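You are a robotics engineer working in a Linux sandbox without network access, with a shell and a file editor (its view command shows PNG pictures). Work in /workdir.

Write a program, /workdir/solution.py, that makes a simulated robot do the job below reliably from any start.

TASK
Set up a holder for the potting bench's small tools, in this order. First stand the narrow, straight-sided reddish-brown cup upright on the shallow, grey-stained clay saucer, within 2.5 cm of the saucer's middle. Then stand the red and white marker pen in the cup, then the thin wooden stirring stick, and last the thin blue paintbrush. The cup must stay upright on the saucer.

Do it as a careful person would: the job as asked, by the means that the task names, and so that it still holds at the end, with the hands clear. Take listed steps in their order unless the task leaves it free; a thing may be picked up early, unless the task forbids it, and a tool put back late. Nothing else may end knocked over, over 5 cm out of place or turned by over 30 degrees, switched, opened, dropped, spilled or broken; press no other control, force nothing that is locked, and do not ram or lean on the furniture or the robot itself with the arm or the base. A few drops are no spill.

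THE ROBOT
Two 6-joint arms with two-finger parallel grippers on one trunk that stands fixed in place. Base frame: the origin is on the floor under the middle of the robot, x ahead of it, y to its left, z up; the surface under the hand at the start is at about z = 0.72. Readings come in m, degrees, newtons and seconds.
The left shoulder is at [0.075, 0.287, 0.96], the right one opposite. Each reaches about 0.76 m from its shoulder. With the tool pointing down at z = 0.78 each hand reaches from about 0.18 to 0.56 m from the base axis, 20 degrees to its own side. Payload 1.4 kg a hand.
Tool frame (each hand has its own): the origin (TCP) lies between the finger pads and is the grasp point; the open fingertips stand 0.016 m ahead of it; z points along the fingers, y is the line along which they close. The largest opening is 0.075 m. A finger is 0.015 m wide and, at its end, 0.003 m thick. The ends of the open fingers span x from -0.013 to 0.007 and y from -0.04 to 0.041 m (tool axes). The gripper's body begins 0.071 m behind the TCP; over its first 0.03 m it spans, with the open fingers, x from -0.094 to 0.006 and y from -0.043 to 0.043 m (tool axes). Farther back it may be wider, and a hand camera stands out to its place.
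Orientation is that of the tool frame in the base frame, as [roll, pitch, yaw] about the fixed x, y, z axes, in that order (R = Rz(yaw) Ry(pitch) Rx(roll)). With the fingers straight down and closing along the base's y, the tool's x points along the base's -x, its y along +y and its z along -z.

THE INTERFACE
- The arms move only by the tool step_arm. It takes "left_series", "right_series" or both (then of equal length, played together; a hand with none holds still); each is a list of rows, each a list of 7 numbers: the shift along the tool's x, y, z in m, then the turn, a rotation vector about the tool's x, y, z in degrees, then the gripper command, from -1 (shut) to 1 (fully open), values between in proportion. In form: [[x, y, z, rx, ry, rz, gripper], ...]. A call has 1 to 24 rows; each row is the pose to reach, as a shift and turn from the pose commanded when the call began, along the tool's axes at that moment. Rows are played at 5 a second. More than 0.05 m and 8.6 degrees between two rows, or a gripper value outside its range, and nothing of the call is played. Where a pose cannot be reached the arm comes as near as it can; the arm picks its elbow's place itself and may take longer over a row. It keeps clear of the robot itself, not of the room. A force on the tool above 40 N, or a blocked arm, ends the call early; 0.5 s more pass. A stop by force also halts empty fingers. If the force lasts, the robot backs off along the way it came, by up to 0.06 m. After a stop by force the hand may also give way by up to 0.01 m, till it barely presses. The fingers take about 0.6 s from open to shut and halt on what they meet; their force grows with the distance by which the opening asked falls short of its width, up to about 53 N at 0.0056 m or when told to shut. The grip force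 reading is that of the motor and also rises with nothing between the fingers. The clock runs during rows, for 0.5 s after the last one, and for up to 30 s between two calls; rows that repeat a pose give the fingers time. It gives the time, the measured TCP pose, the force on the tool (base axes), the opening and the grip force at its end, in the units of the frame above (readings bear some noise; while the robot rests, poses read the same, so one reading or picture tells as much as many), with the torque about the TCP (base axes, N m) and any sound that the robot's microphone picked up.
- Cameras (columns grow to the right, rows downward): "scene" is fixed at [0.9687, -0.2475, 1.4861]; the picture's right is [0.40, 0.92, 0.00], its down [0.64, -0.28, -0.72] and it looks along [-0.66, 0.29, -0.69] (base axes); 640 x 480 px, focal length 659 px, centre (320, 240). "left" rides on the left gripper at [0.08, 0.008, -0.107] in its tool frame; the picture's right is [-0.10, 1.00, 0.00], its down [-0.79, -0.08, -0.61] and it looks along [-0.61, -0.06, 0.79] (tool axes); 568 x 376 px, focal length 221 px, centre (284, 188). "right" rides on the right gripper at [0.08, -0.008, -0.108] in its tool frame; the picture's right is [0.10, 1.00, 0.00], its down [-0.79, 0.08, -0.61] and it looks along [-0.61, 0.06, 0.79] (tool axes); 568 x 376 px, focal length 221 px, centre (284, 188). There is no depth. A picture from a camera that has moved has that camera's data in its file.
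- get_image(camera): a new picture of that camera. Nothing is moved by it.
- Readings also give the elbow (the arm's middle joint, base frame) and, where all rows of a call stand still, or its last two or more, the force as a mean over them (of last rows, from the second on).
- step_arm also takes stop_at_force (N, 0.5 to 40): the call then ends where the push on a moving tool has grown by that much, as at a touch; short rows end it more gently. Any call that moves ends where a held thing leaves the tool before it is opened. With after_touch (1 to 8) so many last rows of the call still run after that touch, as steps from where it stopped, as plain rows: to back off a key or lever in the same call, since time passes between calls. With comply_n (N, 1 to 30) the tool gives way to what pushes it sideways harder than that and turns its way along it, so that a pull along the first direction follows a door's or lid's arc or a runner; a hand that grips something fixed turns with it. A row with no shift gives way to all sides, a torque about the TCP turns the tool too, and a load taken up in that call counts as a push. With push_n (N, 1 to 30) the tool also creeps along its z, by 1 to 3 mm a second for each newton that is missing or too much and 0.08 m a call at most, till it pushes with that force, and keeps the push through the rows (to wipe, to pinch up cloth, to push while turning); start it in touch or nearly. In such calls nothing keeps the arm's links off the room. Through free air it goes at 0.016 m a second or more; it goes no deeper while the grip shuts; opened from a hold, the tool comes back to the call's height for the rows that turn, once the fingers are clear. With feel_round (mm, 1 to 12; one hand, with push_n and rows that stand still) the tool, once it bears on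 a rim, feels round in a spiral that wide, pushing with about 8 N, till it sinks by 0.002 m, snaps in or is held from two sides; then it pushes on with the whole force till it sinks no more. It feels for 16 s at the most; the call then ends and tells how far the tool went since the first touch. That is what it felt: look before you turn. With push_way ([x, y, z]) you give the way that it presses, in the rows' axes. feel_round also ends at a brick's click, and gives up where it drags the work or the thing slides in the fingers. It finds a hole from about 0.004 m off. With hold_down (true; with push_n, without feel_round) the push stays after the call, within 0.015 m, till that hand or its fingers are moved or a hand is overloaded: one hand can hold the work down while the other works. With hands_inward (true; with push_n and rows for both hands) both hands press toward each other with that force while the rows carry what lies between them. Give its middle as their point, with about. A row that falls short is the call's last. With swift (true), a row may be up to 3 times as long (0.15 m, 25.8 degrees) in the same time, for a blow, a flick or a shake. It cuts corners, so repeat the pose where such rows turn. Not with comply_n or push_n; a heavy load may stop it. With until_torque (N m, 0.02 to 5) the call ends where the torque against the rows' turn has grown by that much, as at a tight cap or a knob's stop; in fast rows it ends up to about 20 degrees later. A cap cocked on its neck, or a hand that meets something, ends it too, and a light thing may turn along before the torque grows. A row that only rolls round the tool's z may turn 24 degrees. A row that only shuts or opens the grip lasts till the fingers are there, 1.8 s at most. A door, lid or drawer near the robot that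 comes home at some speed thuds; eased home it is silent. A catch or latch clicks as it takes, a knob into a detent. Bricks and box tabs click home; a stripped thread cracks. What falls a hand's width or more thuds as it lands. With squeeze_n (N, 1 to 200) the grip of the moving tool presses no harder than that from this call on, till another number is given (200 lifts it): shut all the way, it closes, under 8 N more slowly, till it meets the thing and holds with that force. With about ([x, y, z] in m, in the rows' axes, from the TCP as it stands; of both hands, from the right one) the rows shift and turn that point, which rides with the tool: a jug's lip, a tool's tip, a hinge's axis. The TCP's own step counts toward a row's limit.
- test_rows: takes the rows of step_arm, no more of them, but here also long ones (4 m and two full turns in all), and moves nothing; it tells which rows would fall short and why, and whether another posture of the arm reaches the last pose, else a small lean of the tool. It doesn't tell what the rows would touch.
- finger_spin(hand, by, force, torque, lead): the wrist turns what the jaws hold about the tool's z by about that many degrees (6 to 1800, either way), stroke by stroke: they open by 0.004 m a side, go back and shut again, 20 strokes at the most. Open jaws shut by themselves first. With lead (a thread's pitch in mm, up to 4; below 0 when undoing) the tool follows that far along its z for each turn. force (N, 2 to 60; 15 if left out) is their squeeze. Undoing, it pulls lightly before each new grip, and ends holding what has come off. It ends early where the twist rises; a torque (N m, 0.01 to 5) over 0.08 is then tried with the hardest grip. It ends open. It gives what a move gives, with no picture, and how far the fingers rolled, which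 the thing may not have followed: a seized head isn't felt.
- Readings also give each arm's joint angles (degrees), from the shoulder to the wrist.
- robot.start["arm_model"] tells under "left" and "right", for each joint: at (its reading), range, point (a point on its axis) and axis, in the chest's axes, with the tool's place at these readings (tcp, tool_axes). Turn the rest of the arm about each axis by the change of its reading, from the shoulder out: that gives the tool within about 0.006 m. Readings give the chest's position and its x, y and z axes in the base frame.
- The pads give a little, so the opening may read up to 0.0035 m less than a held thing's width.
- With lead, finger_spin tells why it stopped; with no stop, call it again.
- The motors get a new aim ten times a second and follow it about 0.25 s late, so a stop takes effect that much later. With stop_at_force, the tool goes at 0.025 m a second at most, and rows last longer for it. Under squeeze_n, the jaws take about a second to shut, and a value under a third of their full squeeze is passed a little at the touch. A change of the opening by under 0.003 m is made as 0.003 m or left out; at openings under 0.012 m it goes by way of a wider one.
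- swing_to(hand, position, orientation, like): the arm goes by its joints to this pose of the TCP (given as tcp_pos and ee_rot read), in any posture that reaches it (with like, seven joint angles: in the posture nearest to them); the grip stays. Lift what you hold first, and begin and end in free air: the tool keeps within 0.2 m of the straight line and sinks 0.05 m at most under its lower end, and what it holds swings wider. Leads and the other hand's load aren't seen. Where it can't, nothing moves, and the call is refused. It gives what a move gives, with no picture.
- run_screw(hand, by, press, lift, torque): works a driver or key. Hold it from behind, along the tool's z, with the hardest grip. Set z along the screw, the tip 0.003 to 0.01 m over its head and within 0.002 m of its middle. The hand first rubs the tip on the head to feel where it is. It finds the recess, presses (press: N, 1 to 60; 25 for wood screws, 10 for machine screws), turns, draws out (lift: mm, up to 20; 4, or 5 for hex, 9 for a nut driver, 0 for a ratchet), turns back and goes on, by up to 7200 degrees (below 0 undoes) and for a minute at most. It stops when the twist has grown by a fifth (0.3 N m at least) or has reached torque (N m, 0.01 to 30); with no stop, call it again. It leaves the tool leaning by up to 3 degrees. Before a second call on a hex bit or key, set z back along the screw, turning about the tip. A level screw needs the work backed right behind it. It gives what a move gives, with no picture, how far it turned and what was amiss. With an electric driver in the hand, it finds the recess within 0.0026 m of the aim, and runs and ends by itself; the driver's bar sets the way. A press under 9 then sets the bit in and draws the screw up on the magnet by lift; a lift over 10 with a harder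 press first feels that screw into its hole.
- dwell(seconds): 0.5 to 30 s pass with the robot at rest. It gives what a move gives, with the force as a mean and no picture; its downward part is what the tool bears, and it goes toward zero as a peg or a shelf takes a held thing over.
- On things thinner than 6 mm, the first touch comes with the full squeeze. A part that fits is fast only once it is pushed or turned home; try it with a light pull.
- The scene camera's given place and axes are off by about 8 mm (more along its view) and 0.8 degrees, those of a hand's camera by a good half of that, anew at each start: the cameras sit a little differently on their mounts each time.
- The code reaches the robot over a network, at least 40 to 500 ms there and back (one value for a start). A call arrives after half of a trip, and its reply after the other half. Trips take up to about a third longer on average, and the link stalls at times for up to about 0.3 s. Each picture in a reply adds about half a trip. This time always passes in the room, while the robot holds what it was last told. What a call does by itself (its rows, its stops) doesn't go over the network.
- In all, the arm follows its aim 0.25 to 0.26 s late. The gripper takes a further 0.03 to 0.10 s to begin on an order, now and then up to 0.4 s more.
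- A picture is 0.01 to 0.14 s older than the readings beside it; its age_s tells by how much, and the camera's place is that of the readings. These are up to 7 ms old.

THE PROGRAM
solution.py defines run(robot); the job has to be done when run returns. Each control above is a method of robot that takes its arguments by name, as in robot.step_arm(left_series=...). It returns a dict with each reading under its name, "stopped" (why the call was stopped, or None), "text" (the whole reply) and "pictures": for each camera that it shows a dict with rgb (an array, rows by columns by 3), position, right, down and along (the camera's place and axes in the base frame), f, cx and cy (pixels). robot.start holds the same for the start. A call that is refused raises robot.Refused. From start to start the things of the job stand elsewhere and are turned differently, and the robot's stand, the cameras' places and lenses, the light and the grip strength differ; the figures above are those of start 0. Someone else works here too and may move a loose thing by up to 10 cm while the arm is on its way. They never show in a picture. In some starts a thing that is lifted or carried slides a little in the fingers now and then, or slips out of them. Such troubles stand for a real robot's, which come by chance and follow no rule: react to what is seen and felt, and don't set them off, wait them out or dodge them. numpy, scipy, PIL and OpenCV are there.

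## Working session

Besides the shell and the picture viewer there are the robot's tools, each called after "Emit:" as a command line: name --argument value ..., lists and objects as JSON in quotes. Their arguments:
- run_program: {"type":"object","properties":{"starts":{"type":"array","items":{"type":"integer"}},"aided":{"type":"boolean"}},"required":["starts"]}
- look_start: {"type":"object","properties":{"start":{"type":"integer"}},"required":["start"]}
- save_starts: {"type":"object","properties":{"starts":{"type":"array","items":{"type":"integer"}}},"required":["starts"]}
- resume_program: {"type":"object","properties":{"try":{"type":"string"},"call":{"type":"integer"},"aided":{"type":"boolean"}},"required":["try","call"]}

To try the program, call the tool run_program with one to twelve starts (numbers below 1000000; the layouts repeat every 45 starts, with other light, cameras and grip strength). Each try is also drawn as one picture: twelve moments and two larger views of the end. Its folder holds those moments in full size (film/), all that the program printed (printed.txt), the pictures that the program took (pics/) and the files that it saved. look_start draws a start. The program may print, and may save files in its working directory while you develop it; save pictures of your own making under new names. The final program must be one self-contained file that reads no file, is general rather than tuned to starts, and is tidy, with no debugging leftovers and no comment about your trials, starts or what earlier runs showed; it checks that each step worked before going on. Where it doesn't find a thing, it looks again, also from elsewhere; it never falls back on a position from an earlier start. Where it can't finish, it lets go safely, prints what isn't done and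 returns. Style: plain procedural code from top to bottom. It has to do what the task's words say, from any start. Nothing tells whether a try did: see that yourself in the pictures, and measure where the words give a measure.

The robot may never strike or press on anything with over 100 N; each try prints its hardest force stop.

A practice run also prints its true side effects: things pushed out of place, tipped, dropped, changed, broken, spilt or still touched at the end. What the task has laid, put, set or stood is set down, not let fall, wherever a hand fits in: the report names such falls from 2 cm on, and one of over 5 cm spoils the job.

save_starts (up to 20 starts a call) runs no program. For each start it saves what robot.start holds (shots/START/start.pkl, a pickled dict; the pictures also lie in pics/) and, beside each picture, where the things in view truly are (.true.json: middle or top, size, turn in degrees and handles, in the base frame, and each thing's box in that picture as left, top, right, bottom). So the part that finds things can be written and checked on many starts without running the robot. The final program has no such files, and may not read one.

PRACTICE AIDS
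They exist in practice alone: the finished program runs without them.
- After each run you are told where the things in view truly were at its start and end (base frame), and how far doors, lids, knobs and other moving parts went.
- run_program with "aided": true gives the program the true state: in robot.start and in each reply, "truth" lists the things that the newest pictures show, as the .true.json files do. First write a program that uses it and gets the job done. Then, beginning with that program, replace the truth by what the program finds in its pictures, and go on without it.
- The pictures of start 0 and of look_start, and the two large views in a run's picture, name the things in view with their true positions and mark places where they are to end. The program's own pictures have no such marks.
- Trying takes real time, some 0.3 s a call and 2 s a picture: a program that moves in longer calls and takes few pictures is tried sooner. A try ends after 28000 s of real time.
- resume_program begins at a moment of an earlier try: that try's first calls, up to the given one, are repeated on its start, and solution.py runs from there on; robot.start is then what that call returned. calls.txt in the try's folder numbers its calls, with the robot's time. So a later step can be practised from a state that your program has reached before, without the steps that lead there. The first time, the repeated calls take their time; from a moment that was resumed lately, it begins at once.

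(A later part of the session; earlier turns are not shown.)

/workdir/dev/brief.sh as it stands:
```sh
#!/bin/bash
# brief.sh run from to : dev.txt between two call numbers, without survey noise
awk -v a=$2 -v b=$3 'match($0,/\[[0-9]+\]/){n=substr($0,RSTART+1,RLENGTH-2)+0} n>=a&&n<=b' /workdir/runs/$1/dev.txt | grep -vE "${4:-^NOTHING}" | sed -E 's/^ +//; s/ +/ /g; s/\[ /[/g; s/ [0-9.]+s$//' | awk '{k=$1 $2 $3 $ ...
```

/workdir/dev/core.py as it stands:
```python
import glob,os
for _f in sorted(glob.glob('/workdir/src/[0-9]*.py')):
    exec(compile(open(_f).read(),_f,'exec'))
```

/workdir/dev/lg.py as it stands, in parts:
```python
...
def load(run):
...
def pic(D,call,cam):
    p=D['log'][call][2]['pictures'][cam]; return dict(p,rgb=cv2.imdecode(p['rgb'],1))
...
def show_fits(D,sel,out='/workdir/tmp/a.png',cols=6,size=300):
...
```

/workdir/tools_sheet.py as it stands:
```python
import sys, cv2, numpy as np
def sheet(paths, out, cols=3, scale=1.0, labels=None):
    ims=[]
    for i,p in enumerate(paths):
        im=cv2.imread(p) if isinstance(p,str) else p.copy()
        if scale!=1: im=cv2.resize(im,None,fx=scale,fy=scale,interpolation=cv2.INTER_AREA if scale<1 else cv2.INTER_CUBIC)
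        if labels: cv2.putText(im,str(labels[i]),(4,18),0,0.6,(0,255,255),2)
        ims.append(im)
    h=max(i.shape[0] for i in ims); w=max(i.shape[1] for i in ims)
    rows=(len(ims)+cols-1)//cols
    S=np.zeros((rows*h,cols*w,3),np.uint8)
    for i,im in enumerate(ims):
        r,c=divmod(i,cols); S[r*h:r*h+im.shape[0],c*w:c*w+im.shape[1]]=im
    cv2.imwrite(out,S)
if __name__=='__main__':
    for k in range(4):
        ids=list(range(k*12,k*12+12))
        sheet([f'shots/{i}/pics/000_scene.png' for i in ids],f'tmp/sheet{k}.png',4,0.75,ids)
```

Emit:
run_program --starts '[158,162,166,168,169,172]' --aided true

```text
start 158: the program ran to its end; ended at 862 s after 334 calls; force stops 0; side effects: none; picture: runs/011_start158/film.png
truly, at the start (base frame, m): stick cup middle [0.705, 0.029, 0.76], turned 31.0 degrees; clay saucer middle [0.502, 0.017, 0.73], turned 122.0 degrees; marker pen middle [0.389, -0.1, 0.729], turned -124.0 degrees; stirring stick middle [0.615, 0.206, 0.724], turned -135.0 degrees; art brush middle [0.349, 0.139, 0.725], turned 38.0 degrees; rubber stamp middle [0.456, -0.194, 0.759], turned -144.0 degrees; ink pad middle [0.403, -0.318, 0.728], turned -135.0 degrees; dial middle [0.548, -0.286, 0.768], turned to 0.0 degrees (shut 0.0, open 355.0); kitchen timer middle [0.548, -0.286, 0.737], turned -135.0 degrees; index card middle [0.269, -0.403, 0.721], turned -128.0 degrees
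truly, at the end (base frame, m): stick cup middle [0.504, 0.016, 0.765], turned -67.0 degrees; clay saucer middle [0.502, 0.017, 0.73], turned 122.0 degrees; marker pen middle [0.516, 0.02, 0.794], turned -13.0 degrees; stirring stick middle [0.513, 0.013, 0.817], turned -22.0 degrees; art brush middle [0.479, 0.04, 0.827], turned 127.0 degrees; index card middle [0.269, -0.403, 0.721], turned -128.0 degrees; ink pad middle [0.403, -0.318, 0.728], turned -135.0 degrees; sponge middle [0.156, -0.509, 0.736]; rubber stamp middle [0.456, -0.194, 0.759], turned -144.0 degrees; mixing beaker middle [0.354, -0.566, 0.775], turned -135.0 degrees; dial middle [0.548, -0.286, 0.768], turned to 0.0 degrees (shut 0.0, open 355.0); kitchen timer middle [0.548, -0.286, 0.737], turned -135.0 degrees
truly, parts that move: dial turns from 0 (shut) to 355 (open) degrees: 0 at the start, 0 to 0 on the way, 0 at the end; desk fan vanes turns from 0 (shut) to 180 (open) degrees: 0 at the start, 0 to 0 on the way, 0 at the end; desk fan speed dial turns from 0 (shut) to 120 (open) degrees: 0 at the start, 0 to 0 on the way, 0 at the end; bench scale tare button slides from 0 (shut) to 2 (open) mm: -0 at the start, -0 to -0 on the way, -0 at the end; thermostat dial turns from 0 (shut) to 180 (open) degrees: 0 at the start, 0 to 0 on the way, 0 at the end
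[59] Interrupted: SCENARIO cup laid on its side True.
[141] SCENARIO margin 0.7420545444808044
[145] Interrupted: SCENARIO marker propped.
[256] Interrupted: the brush has moved.
[334] The cup stands on the saucer with the three tools in it.
[334] END calls 334 sim 862s real 1299s cpu 161s peak 306MB

start 162: the program ran to its end; ended at 760 s after 321 calls; force stops 0; side effects: none; picture: runs/011_start162/film.png
truly, at the start (base frame, m): stick cup middle [0.465, -0.154, 0.76], turned -131.0 degrees; clay saucer middle [0.48, 0.158, 0.73], turned -41.0 degrees; marker pen middle [0.377, -0.049, 0.729], turned -94.0 degrees; stirring stick middle [0.579, 0.17, 0.724], turned -135.0 degrees; art brush middle [0.231, 0.011, 0.725], turned 70.0 degrees; mixing beaker middle [0.318, -0.601, 0.775], turned -135.0 degrees; index card middle [0.233, -0.438, 0.721], turned -128.0 degrees; ink pad middle [0.368, -0.353, 0.728], turned -135.0 degrees; dial middle [0.513, -0.322, 0.768], turned to 0.0 degrees (shut 0.0, open 355.0); rubber stamp middle [0.421, -0.23, 0.759], turned -144.0 degrees; kitchen timer middle [0.513, -0.322, 0.737], turned -135.0 degrees; desk fan middle [0.613, -0.563, 0.919], turned 149.0 degrees; desk fan speed dial middle [0.649, -0.503, 0.767], turned to 0.0 degrees (shut 0.0, open 120.0)
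truly, at the end (base frame, m): stick cup middle [0.483, 0.159, 0.765], turned -26.0 degrees; clay saucer middle [0.48, 0.158, 0.73], turned -41.0 degrees; marker pen middle [0.477, 0.17, 0.793], turned -84.0 degrees; stirring stick middle [0.504, 0.171, 0.817], turned -94.0 degrees; art brush middle [0.456, 0.139, 0.83], turned -164.0 degrees; index card middle [0.233, -0.438, 0.721], turned -128.0 degrees; ink pad middle [0.368, -0.353, 0.728], turned -135.0 degrees; rubber stamp middle [0.421, -0.23, 0.759], turned -144.0 degrees; dial middle [0.513, -0.322, 0.768], turned to 0.0 degrees (shut 0.0, open 355.0); mixing beaker middle [0.318, -0.601, 0.775], turned -135.0 degrees; kitchen timer middle [0.513, -0.322, 0.737], turned -135.0 degrees
truly, parts that move: dial turns from 0 (shut) to 355 (open) degrees: 0 at the start, 0 to 0 on the way, 0 at the end; desk fan speed dial turns from 0 (shut) to 120 (open) degrees: 0 at the start, 0 to 0 on the way, 0 at the end; bench scale tare button slides from 0 (shut) to 2 (open) mm: -0 at the start, -0 to -0 on the way, -0 at the end; desk fan vanes turns from 0 (shut) to 180 (open) degrees: 0 at the start, 0 to 0 on the way, 0 at the end; thermostat dial turns from 0 (shut) to 180 (open) degrees: 0 at the start, 0 to 0 on the way, 0 at the end
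[58] Interrupted: SCENARIO cup laid on its side True.
[244] SCENARIO margin 0.4780762106670173
[251] Interrupted: SCENARIO brush propped.
[321] The cup stands on the saucer with the three tools in it.
[321] END calls 321 sim 760s real 1171s cpu 144s peak 305MB

start 166: the program ran to its end; ended at 758 s after 309 calls; force stops 0; side effects: none; picture: runs/011_start166/film.png
truly, at the start (base frame, m): stick cup middle [0.604, -0.167, 0.76], turned 16.0 degrees; clay saucer middle [0.48, 0.026, 0.73], turned 34.0 degrees; marker pen middle [0.243, -0.161, 0.729], turned -114.0 degrees; stirring stick middle [0.579, 0.17, 0.724], turned -135.0 degrees; art brush middle [0.252, 0.054, 0.725], turned -122.0 degrees; mixing beaker middle [0.318, -0.601, 0.775], turned -135.0 degrees; index card middle [0.233, -0.438, 0.721], turned -128.0 degrees; sponge middle [0.12, -0.544, 0.736]; ink pad middle [0.368, -0.353, 0.728], turned -135.0 degrees; dial middle [0.513, -0.322, 0.768], turned to 0.0 degrees (shut 0.0, open 355.0); desk fan vanes middle [0.634, -0.527, 0.985], turned to 0.0 degrees (shut 0.0, open 180.0); rubber stamp middle [0.421, -0.23, 0.759], turned -144.0 degrees; kitchen timer middle [0.513, -0.322, 0.737], turned -135.0 degrees; desk fan middle [0.613, -0.563, 0.919], turned 149.0 degrees
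truly, at the end (base frame, m): stick cup middle [0.48, 0.025, 0.765], turned -73.0 degrees; clay saucer middle [0.48, 0.026, 0.73], turned 34.0 degrees; marker pen middle [0.494, 0.02, 0.797], turned 168.0 degrees; stirring stick middle [0.492, 0.045, 0.81], turned 142.0 degrees; art brush middle [0.455, 0.002, 0.83], turned -116.0 degrees; index card middle [0.233, -0.438, 0.721], turned -128.0 degrees; ink pad middle [0.368, -0.353, 0.728], turned -135.0 degrees; rubber stamp middle [0.421, -0.23, 0.759], turned -144.0 degrees; sponge middle [0.12, -0.544, 0.736]; dial middle [0.513, -0.322, 0.768], turned to 0.0 degrees (shut 0.0, open 355.0); mixing beaker middle [0.318, -0.601, 0.775], turned -135.0 degrees; kitchen timer middle [0.513, -0.322, 0.737], turned -135.0 degrees
truly, parts that move: dial turns from 0 (shut) to 355 (open) degrees: 0 at the start, 0 to 0 on the way, 0 at the end; desk fan vanes turns from 0 (shut) to 180 (open) degrees: 0 at the start, 0 to 0 on the way, 0 at the end; bench scale tare button slides from 0 (shut) to 2 (open) mm: -0 at the start, -0 to -0 on the way, -0 at the end; desk fan speed dial turns from 0 (shut) to 120 (open) degrees: 0 at the start, 0 to 0 on the way, 0 at the end; printer print key slides from 0 (shut) to 4 (open) mm: -0 at the start, -0 to -0 on the way, -0 at the end; thermostat dial turns from 0 (shut) to 180 (open) degrees: 0 at the start, 0 to 0 on the way, 0 at the end; printer power key slides from 0 (shut) to 4 (open) mm: -0 at the start, -0 to -0 on the way, -0 at the end
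[58] Interrupted: SCENARIO cup laid on its side True.
[139] SCENARIO margin 0.7347352585916196
[145] Interrupted: SCENARIO marker propped.
[309] The cup stands on the saucer with the three tools in it.
[309] END calls 309 sim 758s real 1174s cpu 144s peak 305MB

start 168: the program ran to its end; ended at 2376 s after 789 calls; force stops 0; side effects: none; picture: runs/011_start168/film.png
truly, at the start (base frame, m): stick cup middle [0.714, -0.13, 0.76], turned 100.0 degrees; clay saucer middle [0.523, -0.058, 0.73], turned 143.0 degrees; marker pen middle [0.33, -0.24, 0.729], turned -134.0 degrees; stirring stick middle [0.615, 0.135, 0.724], turned -135.0 degrees; art brush middle [0.284, -0.051, 0.725], turned 179.0 degrees; rubber stamp middle [0.456, -0.265, 0.759], turned -144.0 degrees; ink pad middle [0.403, -0.389, 0.728], turned -135.0 degrees; index card middle [0.269, -0.474, 0.721], turned -128.0 degrees; dial middle [0.548, -0.357, 0.768], turned to 0.0 degrees (shut 0.0, open 355.0); kitchen timer middle [0.548, -0.357, 0.737], turned -135.0 degrees
truly, at the end (base frame, m): stick cup middle [0.526, -0.057, 0.765], turned 119.0 degrees; clay saucer middle [0.523, -0.058, 0.73], turned 143.0 degrees; marker pen middle [0.54, -0.057, 0.796], turned 165.0 degrees; stirring stick middle [0.522, -0.034, 0.811], turned -12.0 degrees; art brush middle [0.496, -0.04, 0.828], turned 139.0 degrees; index card middle [0.269, -0.474, 0.721], turned -128.0 degrees; ink pad middle [0.403, -0.389, 0.728], turned -135.0 degrees; rubber stamp middle [0.456, -0.265, 0.759], turned -144.0 degrees; sponge middle [0.156, -0.58, 0.736]; dial middle [0.548, -0.357, 0.768], turned to 0.0 degrees (shut 0.0, open 355.0); mixing beaker middle [0.354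, -0.636, 0.775], turned -135.0 degrees; kitchen timer middle [0.548, -0.357, 0.737], turned -135.0 degrees
truly, parts that move: dial turns from 0 (shut) to 355 (open) degrees: 0 at the start, 0 to 0 on the way, 0 at the end; desk fan vanes turns from 0 (shut) to 180 (open) degrees: 0 at the start, 0 to 0 on the way, 0 at the end; desk fan speed dial turns from 0 (shut) to 120 (open) degrees: 0 at the start, 0 to 0 on the way, 0 at the end; bench scale tare button slides from 0 (shut) to 2 (open) mm: -0 at the start, -0 to -0 on the way, -0 at the end; thermostat dial turns from 0 (shut) to 180 (open) degrees: 0 at the start, 0 to 0 on the way, 0 at the end; propagator vent slides from 0 (shut) to 45 (open) mm: 0 at the start, 0 to 0 on the way, 0 at the end
[59] Interrupted: SCENARIO cup laid on its side True.
[140] SCENARIO margin 0.7420545444807833
[146] Interrupted: SCENARIO marker propped.
[256] Interrupted: the brush has moved.
[286] Interrupted: the brush has moved.
[317] Interrupted: the brush has moved.
[348] Interrupted: the brush has moved.
[383] Interrupted: the brush has moved.
[414] Interrupted: the brush has moved.
[447] Interrupted: the brush has moved.
[477] Interrupted: the brush has moved.
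[507] Interrupted: the brush has moved.
[540] Interrupted: the brush has moved.
[571] Interrupted: the brush has moved.
[604] Interrupted: the brush has moved.
[635] Interrupted: the brush has moved.
[668] Interrupted: the brush has moved.
[697] Interrupted: the brush has moved.
[789] The cup stands on the saucer with the three tools in it.
[789] END calls 789 sim 2375s real 3144s cpu 617s peak 317MB

start 169: the program ran to its end; ended at 929 s after 341 calls; force stops 0; side effects: none; picture: runs/011_start169/film.png
truly, at the start (base frame, m): stick cup middle [0.699, -0.004, 0.76], turned 18.0 degrees; clay saucer middle [0.556, 0.06, 0.73], turned 138.0 degrees; marker pen middle [0.489, -0.095, 0.729], turned -23.0 degrees; stirring stick middle [0.615, 0.205, 0.724], turned -135.0 degrees; art brush middle [0.405, 0.165, 0.725], turned 85.0 degrees; mixing beaker middle [0.354, -0.566, 0.775], turned -135.0 degrees; index card middle [0.269, -0.403, 0.721], turned -128.0 degrees; sponge middle [0.156, -0.509, 0.736]; ink pad middle [0.403, -0.318, 0.728], turned -135.0 degrees; dial middle [0.548, -0.286, 0.768], turned to 0.0 degrees (shut 0.0, open 355.0); rubber stamp middle [0.456, -0.194, 0.759], turned -144.0 degrees; desk fan vanes middle [0.669, -0.492, 0.985], turned to 0.0 degrees (shut 0.0, open 180.0); kitchen timer middle [0.548, -0.286, 0.737], turned -135.0 degrees; desk fan middle [0.648, -0.527, 0.919], turned 149.0 degrees
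truly, at the end (base frame, m): stick cup middle [0.563, 0.066, 0.765], turned 31.0 degrees; clay saucer middle [0.556, 0.06, 0.73], turned 139.0 degrees; marker pen middle [0.574, 0.053, 0.797], turned 130.0 degrees; stirring stick middle [0.58, 0.082, 0.81], turned 116.0 degrees; art brush middle [0.553, 0.035, 0.83], turned -88.0 degrees; index card middle [0.269, -0.403, 0.721], turned -128.0 degrees; ink pad middle [0.403, -0.318, 0.728], turned -135.0 degrees; sponge middle [0.156, -0.509, 0.736]; rubber stamp middle [0.456, -0.194, 0.759], turned -144.0 degrees; mixing beaker middle [0.354, -0.566, 0.775], turned -135.0 degrees; dial middle [0.548, -0.286, 0.768], turned to 0.0 degrees (shut 0.0, open 355.0); kitchen timer middle [0.548, -0.286, 0.737], turned -135.0 degrees
truly, parts that move: dial turns from 0 (shut) to 355 (open) degrees: 0 at the start, 0 to 0 on the way, 0 at the end; desk fan vanes turns from 0 (shut) to 180 (open) degrees: 0 at the start, 0 to 0 on the way, 0 at the end; bench scale tare button slides from 0 (shut) to 2 (open) mm: -0 at the start, -0 to -0 on the way, -0 at the end; desk fan speed dial turns from 0 (shut) to 120 (open) degrees: 0 at the start, 0 to 0 on the way, 0 at the end; thermostat dial turns from 0 (shut) to 180 (open) degrees: 0 at the start, 0 to 0 on the way, 0 at the end
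[58] Interrupted: SCENARIO cup laid on its side True.
[178] SCENARIO margin 0.41598804527793865
[184] Interrupted: SCENARIO stick propped.
[229] Interrupted: the left arm stopped: stopped in row 6 (left hand): the held thing left the tool; the commanded pose is now the measured one.
[341] The cup stands on the saucer with the three tools in it.
[341] END calls 341 sim 928s real 1363s cpu 161s peak 308MB

start 172: the program ran to its end; ended at 833 s after 368 calls; force stops 0; side effects: none; picture: runs/011_start172/film.png
truly, at the start (base frame, m): stick cup middle [0.506, -0.55, 0.76], turned 115.0 degrees; clay saucer middle [0.462, -0.278, 0.73], turned 163.0 degrees; marker pen middle [0.277, -0.373, 0.729], turned 66.0 degrees; stirring stick middle [0.58, -0.29, 0.724], turned -180.0 degrees; art brush middle [0.236, -0.153, 0.725], turned -159.0 degrees; dial middle [0.185, -0.59, 0.768], turned to 0.0 degrees (shut 0.0, open 355.0); rubber stamp middle [0.185, -0.46, 0.759], turned 171.0 degrees; kitchen timer middle [0.185, -0.59, 0.737], turned -180.0 degrees; desk fan vanes middle [0.126, -0.821, 0.985], turned to 0.0 degrees (shut 0.0, open 180.0); ink pad middle [0.06, -0.51, 0.728], turned -180.0 degrees; desk fan middle [0.085, -0.831, 0.919], turned 104.0 degrees; desk fan speed dial middle [0.153, -0.814, 0.767], turned to 0.0 degrees (shut 0.0, open 120.0); index card middle [-0.095, -0.475, 0.721], turned -173.0 degrees; mixing beaker middle [-0.15, -0.65, 0.775], turned -180.0 degrees
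truly, at the end (base frame, m): stick cup middle [0.461, -0.283, 0.765], turned 80.0 degrees; clay saucer middle [0.462, -0.278, 0.73], turned 163.0 degrees; marker pen middle [0.461, -0.299, 0.795], turned -110.0 degrees; stirring stick middle [0.485, -0.283, 0.81], turned 98.0 degrees; art brush middle [0.471, -0.251, 0.828], turned 65.0 degrees; rubber stamp middle [0.185, -0.46, 0.759], turned 171.0 degrees; ink pad middle [0.06, -0.51, 0.728], turned -180.0 degrees; dial middle [0.185, -0.59, 0.768], turned to 0.0 degrees (shut 0.0, open 355.0); kitchen timer middle [0.185, -0.59, 0.737], turned -180.0 degrees; index card middle [-0.095, -0.475, 0.721], turned -173.0 degrees
truly, parts that move: dial turns from 0 (shut) to 355 (open) degrees: 0 at the start, 0 to 0 on the way, 0 at the end; desk fan vanes turns from 0 (shut) to 180 (open) degrees: 0 at the start, 0 to 0 on the way, 0 at the end; desk fan speed dial turns from 0 (shut) to 120 (open) degrees: 0 at the start, 0 to 0 on the way, 0 at the end; bench scale tare button slides from 0 (shut) to 2 (open) mm: -0 at the start, -0 to -0 on the way, -0 at the end; thermostat dial turns from 0 (shut) to 180 (open) degrees: 0 at the start, 0 to 0 on the way, 0 at the end; plant mister trigger turns from 0 (shut) to 20 (open) degrees: -0 at the start, -0 to -0 on the way, -0 at the end; propagator vent slides from 0 (shut) to 45 (open) mm: 0 at the start, 0 to 0 on the way, 0 at the end; propagator lid turns from 0 (shut) to 105 (open) degrees: -0 at the start, -0 to -0 on the way, -0 at the end
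[33] Interrupted: the left camera cannot make out the bench.
[62] Interrupted: the left camera cannot make out the bench.
[114] Interrupted: SCENARIO cup laid on its side True.
[232] SCENARIO margin 0.4159880452779256
[238] Interrupted: SCENARIO stick propped.
[368] The cup stands on the saucer with the three tools in it.
[368] END calls 368 sim 832s real 1217s cpu 144s peak 302MB
```

```bash
cd /workdir; dev/brief.sh 011_start168 245 320 'view |at (left|right)|fit (cup|saucer|marker|stick)' | head -40; grep -n "TRUTH" runs/011_start168/dev.txt | tail -12
```

```text
TRUTH [245] stirring stick moved 25 to [0.515, -0.038, 0.812] tilt 25
[245] grip left 28 -> 27.7 0.1N
[253] fit brush lying q0.63 tot0.63 c[281. -51.9 724.5] az179 el0 err[-3. -0.9 -0.5] tilt 90/0
PLAN brush to cup none
PLAN brush to bench right side-1 flipFalse v-0.13 s81 tilt-7 spin0 goal-108[314.8 -140.5]
[256] fit brush lying q0.39 tot0.60 c[286.9 -51.8 724.5] az179 el0 err[2.9 -0.8 -0.5] tilt 90/0
Interrupted: the brush has moved.
[283] fit brush in cup q0.36 tot0.73 c[503.8 -32. 830.4] az-30 el-62 err[219.8 19. 105.4] tilt 28/0
[283] fit brush lying q0.73 tot5.19 c[286.9 -52. 724.5] az179 el0 err[2.9 -1. -0.5] tilt 90/0
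[283] fit brush propped q0.79 tot5.29 c[287. -51.9 724.6] az179 el1 err[3. -0.9 -0.4] tilt 89/0
PLAN brush to cup none
PLAN brush to bench right side-1 flipFalse v-0.13 s81 tilt-2 spin-1 goal-108[315. -138.9]
[286] fit brush lying q0.40 tot0.64 c[287. -51.9 724.5] az179 el0 err[3. -0.9 -0.5] tilt 90/0
Interrupted: the brush has moved.
[314] fit brush in cup q0.39 tot0.78 c[508.5 -28.9 841.3] az-48 el-71 err[224.5 22.1 116.3] tilt 19/0
[314] fit brush lying q0.74 tot4.87 c[287. -51.9 724.5] az179 el0 err[3. -0.9 -0.5] tilt 90/0
[314] fit brush propped q0.77 tot4.94 c[286.9 -51.8 724.5] az179 el1 err[2.9 -0.8 -0.5] tilt 89/0
PLAN brush to cup none
PLAN brush to bench right side-1 flipFalse v-0.12 s81 tilt-5 spin0 goal-108[315. -139.]
[317] fit brush lying q0.39 tot0.63 c[286.8 -51.9 724.5] az179 el0 err[2.8 -0.9 -0.5] tilt 90/0
Interrupted: the brush has moved.
1070:   TRUTH [741] art brush moved 35 to [0.313, -0.137, 0.764] tilt 1
1072:   TRUTH [742] art brush moved 25 to [0.312, -0.138, 0.739] tilt 1
1074:   TRUTH [743] art brush moved 15 to [0.315, -0.135, 0.725] tilt 1
1102:   TRUTH [759] art brush moved 51 to [0.323, -0.135, 0.776] tilt 1
1108:   TRUTH [762] art brush moved 121 to [0.417, -0.096, 0.841] tilt 31
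1109:   TRUTH [763] art brush moved 98 to [0.469, -0.111, 0.923] tilt 65
1110:   TRUTH [764] art brush moved 57 to [0.497, -0.07, 0.952] tilt 97
1122:   TRUTH [770] art brush moved 23 to [0.512, -0.053, 0.956] tilt 93
1124:   TRUTH [771] art brush moved 27 to [0.514, -0.054, 0.929] tilt 92
1132:   TRUTH [775] art brush moved 38 to [0.513, -0.059, 0.891] tilt 92
1140:   TRUTH [779] art brush moved 46 to [0.515, -0.062, 0.845] tilt 92
1142:   TRUTH [780] art brush moved 31 to [0.499, -0.039, 0.832] tilt 107
```

```bash
cd /workdir; dev/brief.sh 011_start172 0 95 'at (left|right)|fit ' | head -60; dev/brief.sh 011_start158 245 290 'view |at (left|right)|fit (cup|saucer|marker|stick)' | head
```

```text
[7] view left exact=False n=0
[9] view left exact=False n=0
[11] view left exact=False n=0
[13] view left exact=False n=0
[15] view left exact=False n=0
[18] view left exact=False n=0
[21] view right exact=True n=197 [-6.8 -2.8 -8.1] [-0.7 -0.8 1.6] news [-6.8 -2.8 -8.1]
[23] view right exact=True n=216 [-6.9 -1.5 -7.5] [0.3 -0.6 1.9] news [-0.2 0.9 -0.2]
[25] view right exact=True n=451 [-1.3 -0.6 -6.8] [-0.6 -0.2 1.7] news [6.3 0.7 -0.2]
[27] view right exact=True n=469 [-1.5 0.1 -6.7] [-0.1 -0.6 2.1] news [4. 0.9 -0.2]
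[29] view right exact=True n=445 [-1. -0.4 -5.9] [-0.4 -0.9 2. ] news [3. 0.8 1.4]
[32] view right exact=True n=348 [-4.9 -3.5 -8.5] [-0.6 -0.2 1.7] news [-1. -0.9 -1.9]
Interrupted: the left camera cannot make out the bench.
[36] view left exact=False n=0
[38] view left exact=False n=0
[40] view left exact=False n=0
[42] view left exact=False n=0
[44] view left exact=False n=0
[47] view left exact=False n=0
[50] view right exact=True n=209 [-7.1 -0.2 -8. ] [-0.8 -1. 1.9] news [-1.7 2.8 -0.3]
[52] view right exact=True n=192 [-6.6 -0.9 -7.1] [0.1 -0.7 1.9] news [-0.5 0.5 0.2]
[54] view right exact=True n=547 [-1.5 -0.6 -6.9] [-0.5 -0.3 1.7] news [0.5 0.2 -0. ]
[56] view right exact=True n=478 [-1.9 0.6 -6.6] [-0.1 -0.6 2.1] news [0.6 0.4 -0.1]
[58] view right exact=True n=441 [-0.9 0.3 -5.3] [-0.6 -0.9 2. ] news [1. 0.7 0.9]
[61] view right exact=True n=290 [-4.1 -3.4 -7.8] [-0.6 -0.1 1.6] news [0.4 -0.7 0. ]
Interrupted: the left camera cannot make out the bench.
[65] view left exact=False n=0
[67] view left exact=True n=299 [3.6 11. -2.9] [2. 5. -2.5] news [3.6 11. -2.9]
[69] view left exact=False n=0
[71] view left exact=False n=0
[73] view left exact=False n=0
[76] view left exact=False n=0
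[79] view right exact=True n=186 [-6. -1.7 -7.6] [-0.7 -0.8 1.5] news [-0.3 -0.1 -0.3]
[81] view right exact=True n=287 [-6.7 -1.1 -7.9] [0.4 -0.5 1.8] news [-1.1 0.2 -0.5]
[83] view right exact=True n=453 [-2.4 -0.7 -7.7] [-0.4 -0.2 1.7] news [0.3 0. -0.9]
[85] view right exact=True n=472 [-1.1 0.1 -6.4] [-0.2 -0.6 2.1] news [0.8 -0.5 0. ]
[87] view right exact=True n=476 [-1.9 0.5 -6.1] [-0.4 -0.9 2. ] news [0.4 0.9 0.1]
[90] view right exact=True n=390 [-5.7 -2.9 -8.8] [-0.3 -0.2 1.7] news [-1.4 0.2 -0.7]
lens [-2.1 -0.2 2.3]
lens [1.7 5. 8.1]
scene [4.2 4.2 -0.6] [0.1, 0.01, 0.09]
[65] view left exact=False n=0
[67] view left exact=True n=303 [4. 16.7 -0.7] [1.9 5. -2.4] news [4. 16.7 -0.7]
[69] view left exact=False n=0
[71] view left exact=False n=0
[73] view left exact=False n=0
[76] view left exact=False n=0
[79] view right exact=True n=175 [-2.1 -1.8 1.6] [-0.8 -0.6 1.7] news [-2.1 -1.8 1.6]
[81] view right exact=True n=315 [-1.1 -0.5 0.3] [0.4 -0.6 1.9] news [1.4 0.7 -0.6]
[83] view right exact=True n=520 [-3.2 -0.3 0. ] [-0.4 -0.2 1.9] news [-0.9 -0.2 -1.1]
[85] view right exact=True n=595 [-3.7 1.7 0.7] [-0.3 -0.7 2.2] news [-0.5 2. 0.3]
[87] view right exact=True n=567 [-3.4 0.2 0.5] [-0.4 -0.9 2.2] news [-0.3 0.9 0.3]
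[90] view right exact=True n=490 [-2.3 -0.9 0.9] [-0.3 -0.2 1.8] news [-0.6 0.3 -0.1]
PLAN cup to bench right side1 flipFalse v-1.24 s54 tilt34 spin-8 goal37[271.3 -236.8]
[94] view right exact=True n=109 [-2.4 1.6 0.7] [-1.3 0.2 1.4] news [0.1 3.1 -1.2]
[245] grip left 28 -> 27.8 0.0N
[253] fit brush lying q0.71 tot0.71 c[349.1 138.5 724.5] az38 el0 err[0.1 -0.5 -0.5] tilt 90/0
PLAN brush to cup left side1 flipFalse v-0.65 s170 tilt16 spin0 goal85[-13.6 -6.3 -10.8 2.2]
TRUTH [254] art brush moved 62 to [0.306, 0.095, 0.725] tilt 0
TRUTH [255] art brush moved 35 to [0.281, 0.071, 0.725] tilt 0
[256] fit brush lying q0.09 tot0.05 c[349.5 121.3 724.5] az39 el0 err[68.5 50.3 -0.5] tilt 90/0
Interrupted: the brush has moved.
[285] fit brush in cup q0.16 tot0.30 c[473.9 5.8 833.6] az-160 el67 err[192.9 -65.2 108.6] tilt 23/0
[285] fit brush lying q0.82 tot5.83 c[283.1 72.2 724.5] az36 el0 err[2.1 1.2 -0.5] tilt 90/0
[285] fit brush propped q0.86 tot5.99 c[283. 72. 724.5] az36 el1 err[2. 1. -0.5] tilt 89/0
```

```bash
cd /workdir; grep -E "\[(256|286|317|348|383|697|73[0-9])\] (fit|view)" runs/011_start168/dev.txt | cut -c1-170 | head -24; cat > tmp/s.py <<'E'
import sys; sys.path.insert(0,'/workdir/dev')
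from lg import *
D=load('011_start168'); show_fits(D,lambda f:f['name']=='brush' and f['n']==256,out='/workdir/tmp/a.png',cols=4,size=400)
a=pic(D,255,'right')['rgb']; b=pic(D,256,'scene')['rgb']
im=np.zeros((480,568+640,3),np.uint8); im[:376,:568]=a; im[:,568:]=b; cv2.imwrite('/workdir/tmp/b.png',im[...,::-1])
D=load('011_start172')
ims=[pic(D,33,'scene')['rgb'] if 'scene' in D['log'][33][2]['pictures'] else pic(D,5,'scene')['rgb']]+[pic(D,n,'left')['rgb'] for n in (7,9,11,13,15,18,67)]
ims=[cv2.resize(i[...,::-1],(426,282)) for i in ims]
cv2.imwrite('/workdir/tmp/c.png',np.vstack([np.hstack(ims[:4]),np.hstack(ims[4:])]))
E
python3 tmp/s.py
```

```text
   [256] fit brush lying q0.39 tot0.60 c[286.9 -51.8 724.5] az179 el0 err[ 2.9 -0.8 -0.5] tilt 90/0 0.1s
   [256] fit brush lying q0.40 tot0.79 c[346.5 -53.2 724.5] az1 el0 err[62.5 -2.2 -0.5] tilt 90/0 0.3s
   [286] fit brush lying q0.40 tot0.64 c[287.  -51.9 724.5] az179 el0 err[ 3.  -0.9 -0.5] tilt 90/0 0.0s
   [286] fit brush lying q0.42 tot0.82 c[346.5 -53.1 724.5] az1 el0 err[62.5 -2.1 -0.5] tilt 90/0 0.2s
   [317] fit brush lying q0.39 tot0.63 c[286.8 -51.9 724.5] az179 el0 err[ 2.8 -0.9 -0.5] tilt 90/0 0.0s
   [317] fit brush lying q0.41 tot0.80 c[346.1 -53.2 724.5] az1 el0 err[62.1 -2.2 -0.5] tilt 90/0 0.2s
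   [348] fit brush lying q0.41 tot0.66 c[287.  -51.9 724.5] az179 el0 err[ 3.  -0.9 -0.5] tilt 90/0 0.0s
   [348] fit brush lying q0.41 tot0.80 c[346.1 -53.2 724.5] az0 el0 err[62.1 -2.2 -0.5] tilt 90/0 0.2s
   [383] fit brush lying q0.39 tot0.62 c[286.7 -51.9 724.5] az179 el0 err[ 2.7 -0.9 -0.5] tilt 90/0 0.0s
   [383] fit brush lying q0.42 tot0.80 c[346.  -53.2 724.5] az0 el0 err[62.  -2.2 -0.5] tilt 90/0 0.3s
   [697] fit brush lying q0.41 tot0.64 c[287.  -51.8 724.5] az179 el0 err[ 3.  -0.8 -0.5] tilt 90/0 0.0s
   [697] fit brush lying q0.41 tot0.81 c[346.5 -53.2 724.5] az1 el0 err[62.5 -2.2 -0.5] tilt 90/0 0.3s
   [730] fit brush lying q0.38 tot0.65 c[287.  -51.7 724.5] az179 el0 err[ 3.  -0.7 -0.5] tilt 90/0 0.1s
   [730] fit brush lying q0.43 tot0.74 c[346.4 -52.9 724.5] az1 el0 err[62.4 -1.9 -0.5] tilt 90/0 0.3s
   [732] view right exact=True n=82 [ 5.   0.8 -2.7] [ 0.6 -0.3 -2.6] news [ 0.4 -0.2 -0.7]
   [733] fit brush lying q0.39 tot0.59 c[287.5 -51.6 724.5] az179 el0 err[ 3.5 -0.6 -0.5] tilt 90/0 0.0s
   [733] fit brush lying q0.39 tot0.59 c[287.5 -51.6 724.5] az179 el0 err[ 3.5 -0.6 -0.5] tilt 90/0 0.3s
   [738] view right exact=True n=117 [ 4.1  0.7 -3.1] [ 0.8 -0.4 -2.6] news [-0.4 -0.2 -0.9]
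   [738] fit brush held q0.36 tot0.59 c[286.8 -52.5 772.5] az179 el1 err[ 2.8 -0.5 -1.5] tilt 89/0 0.1s
```

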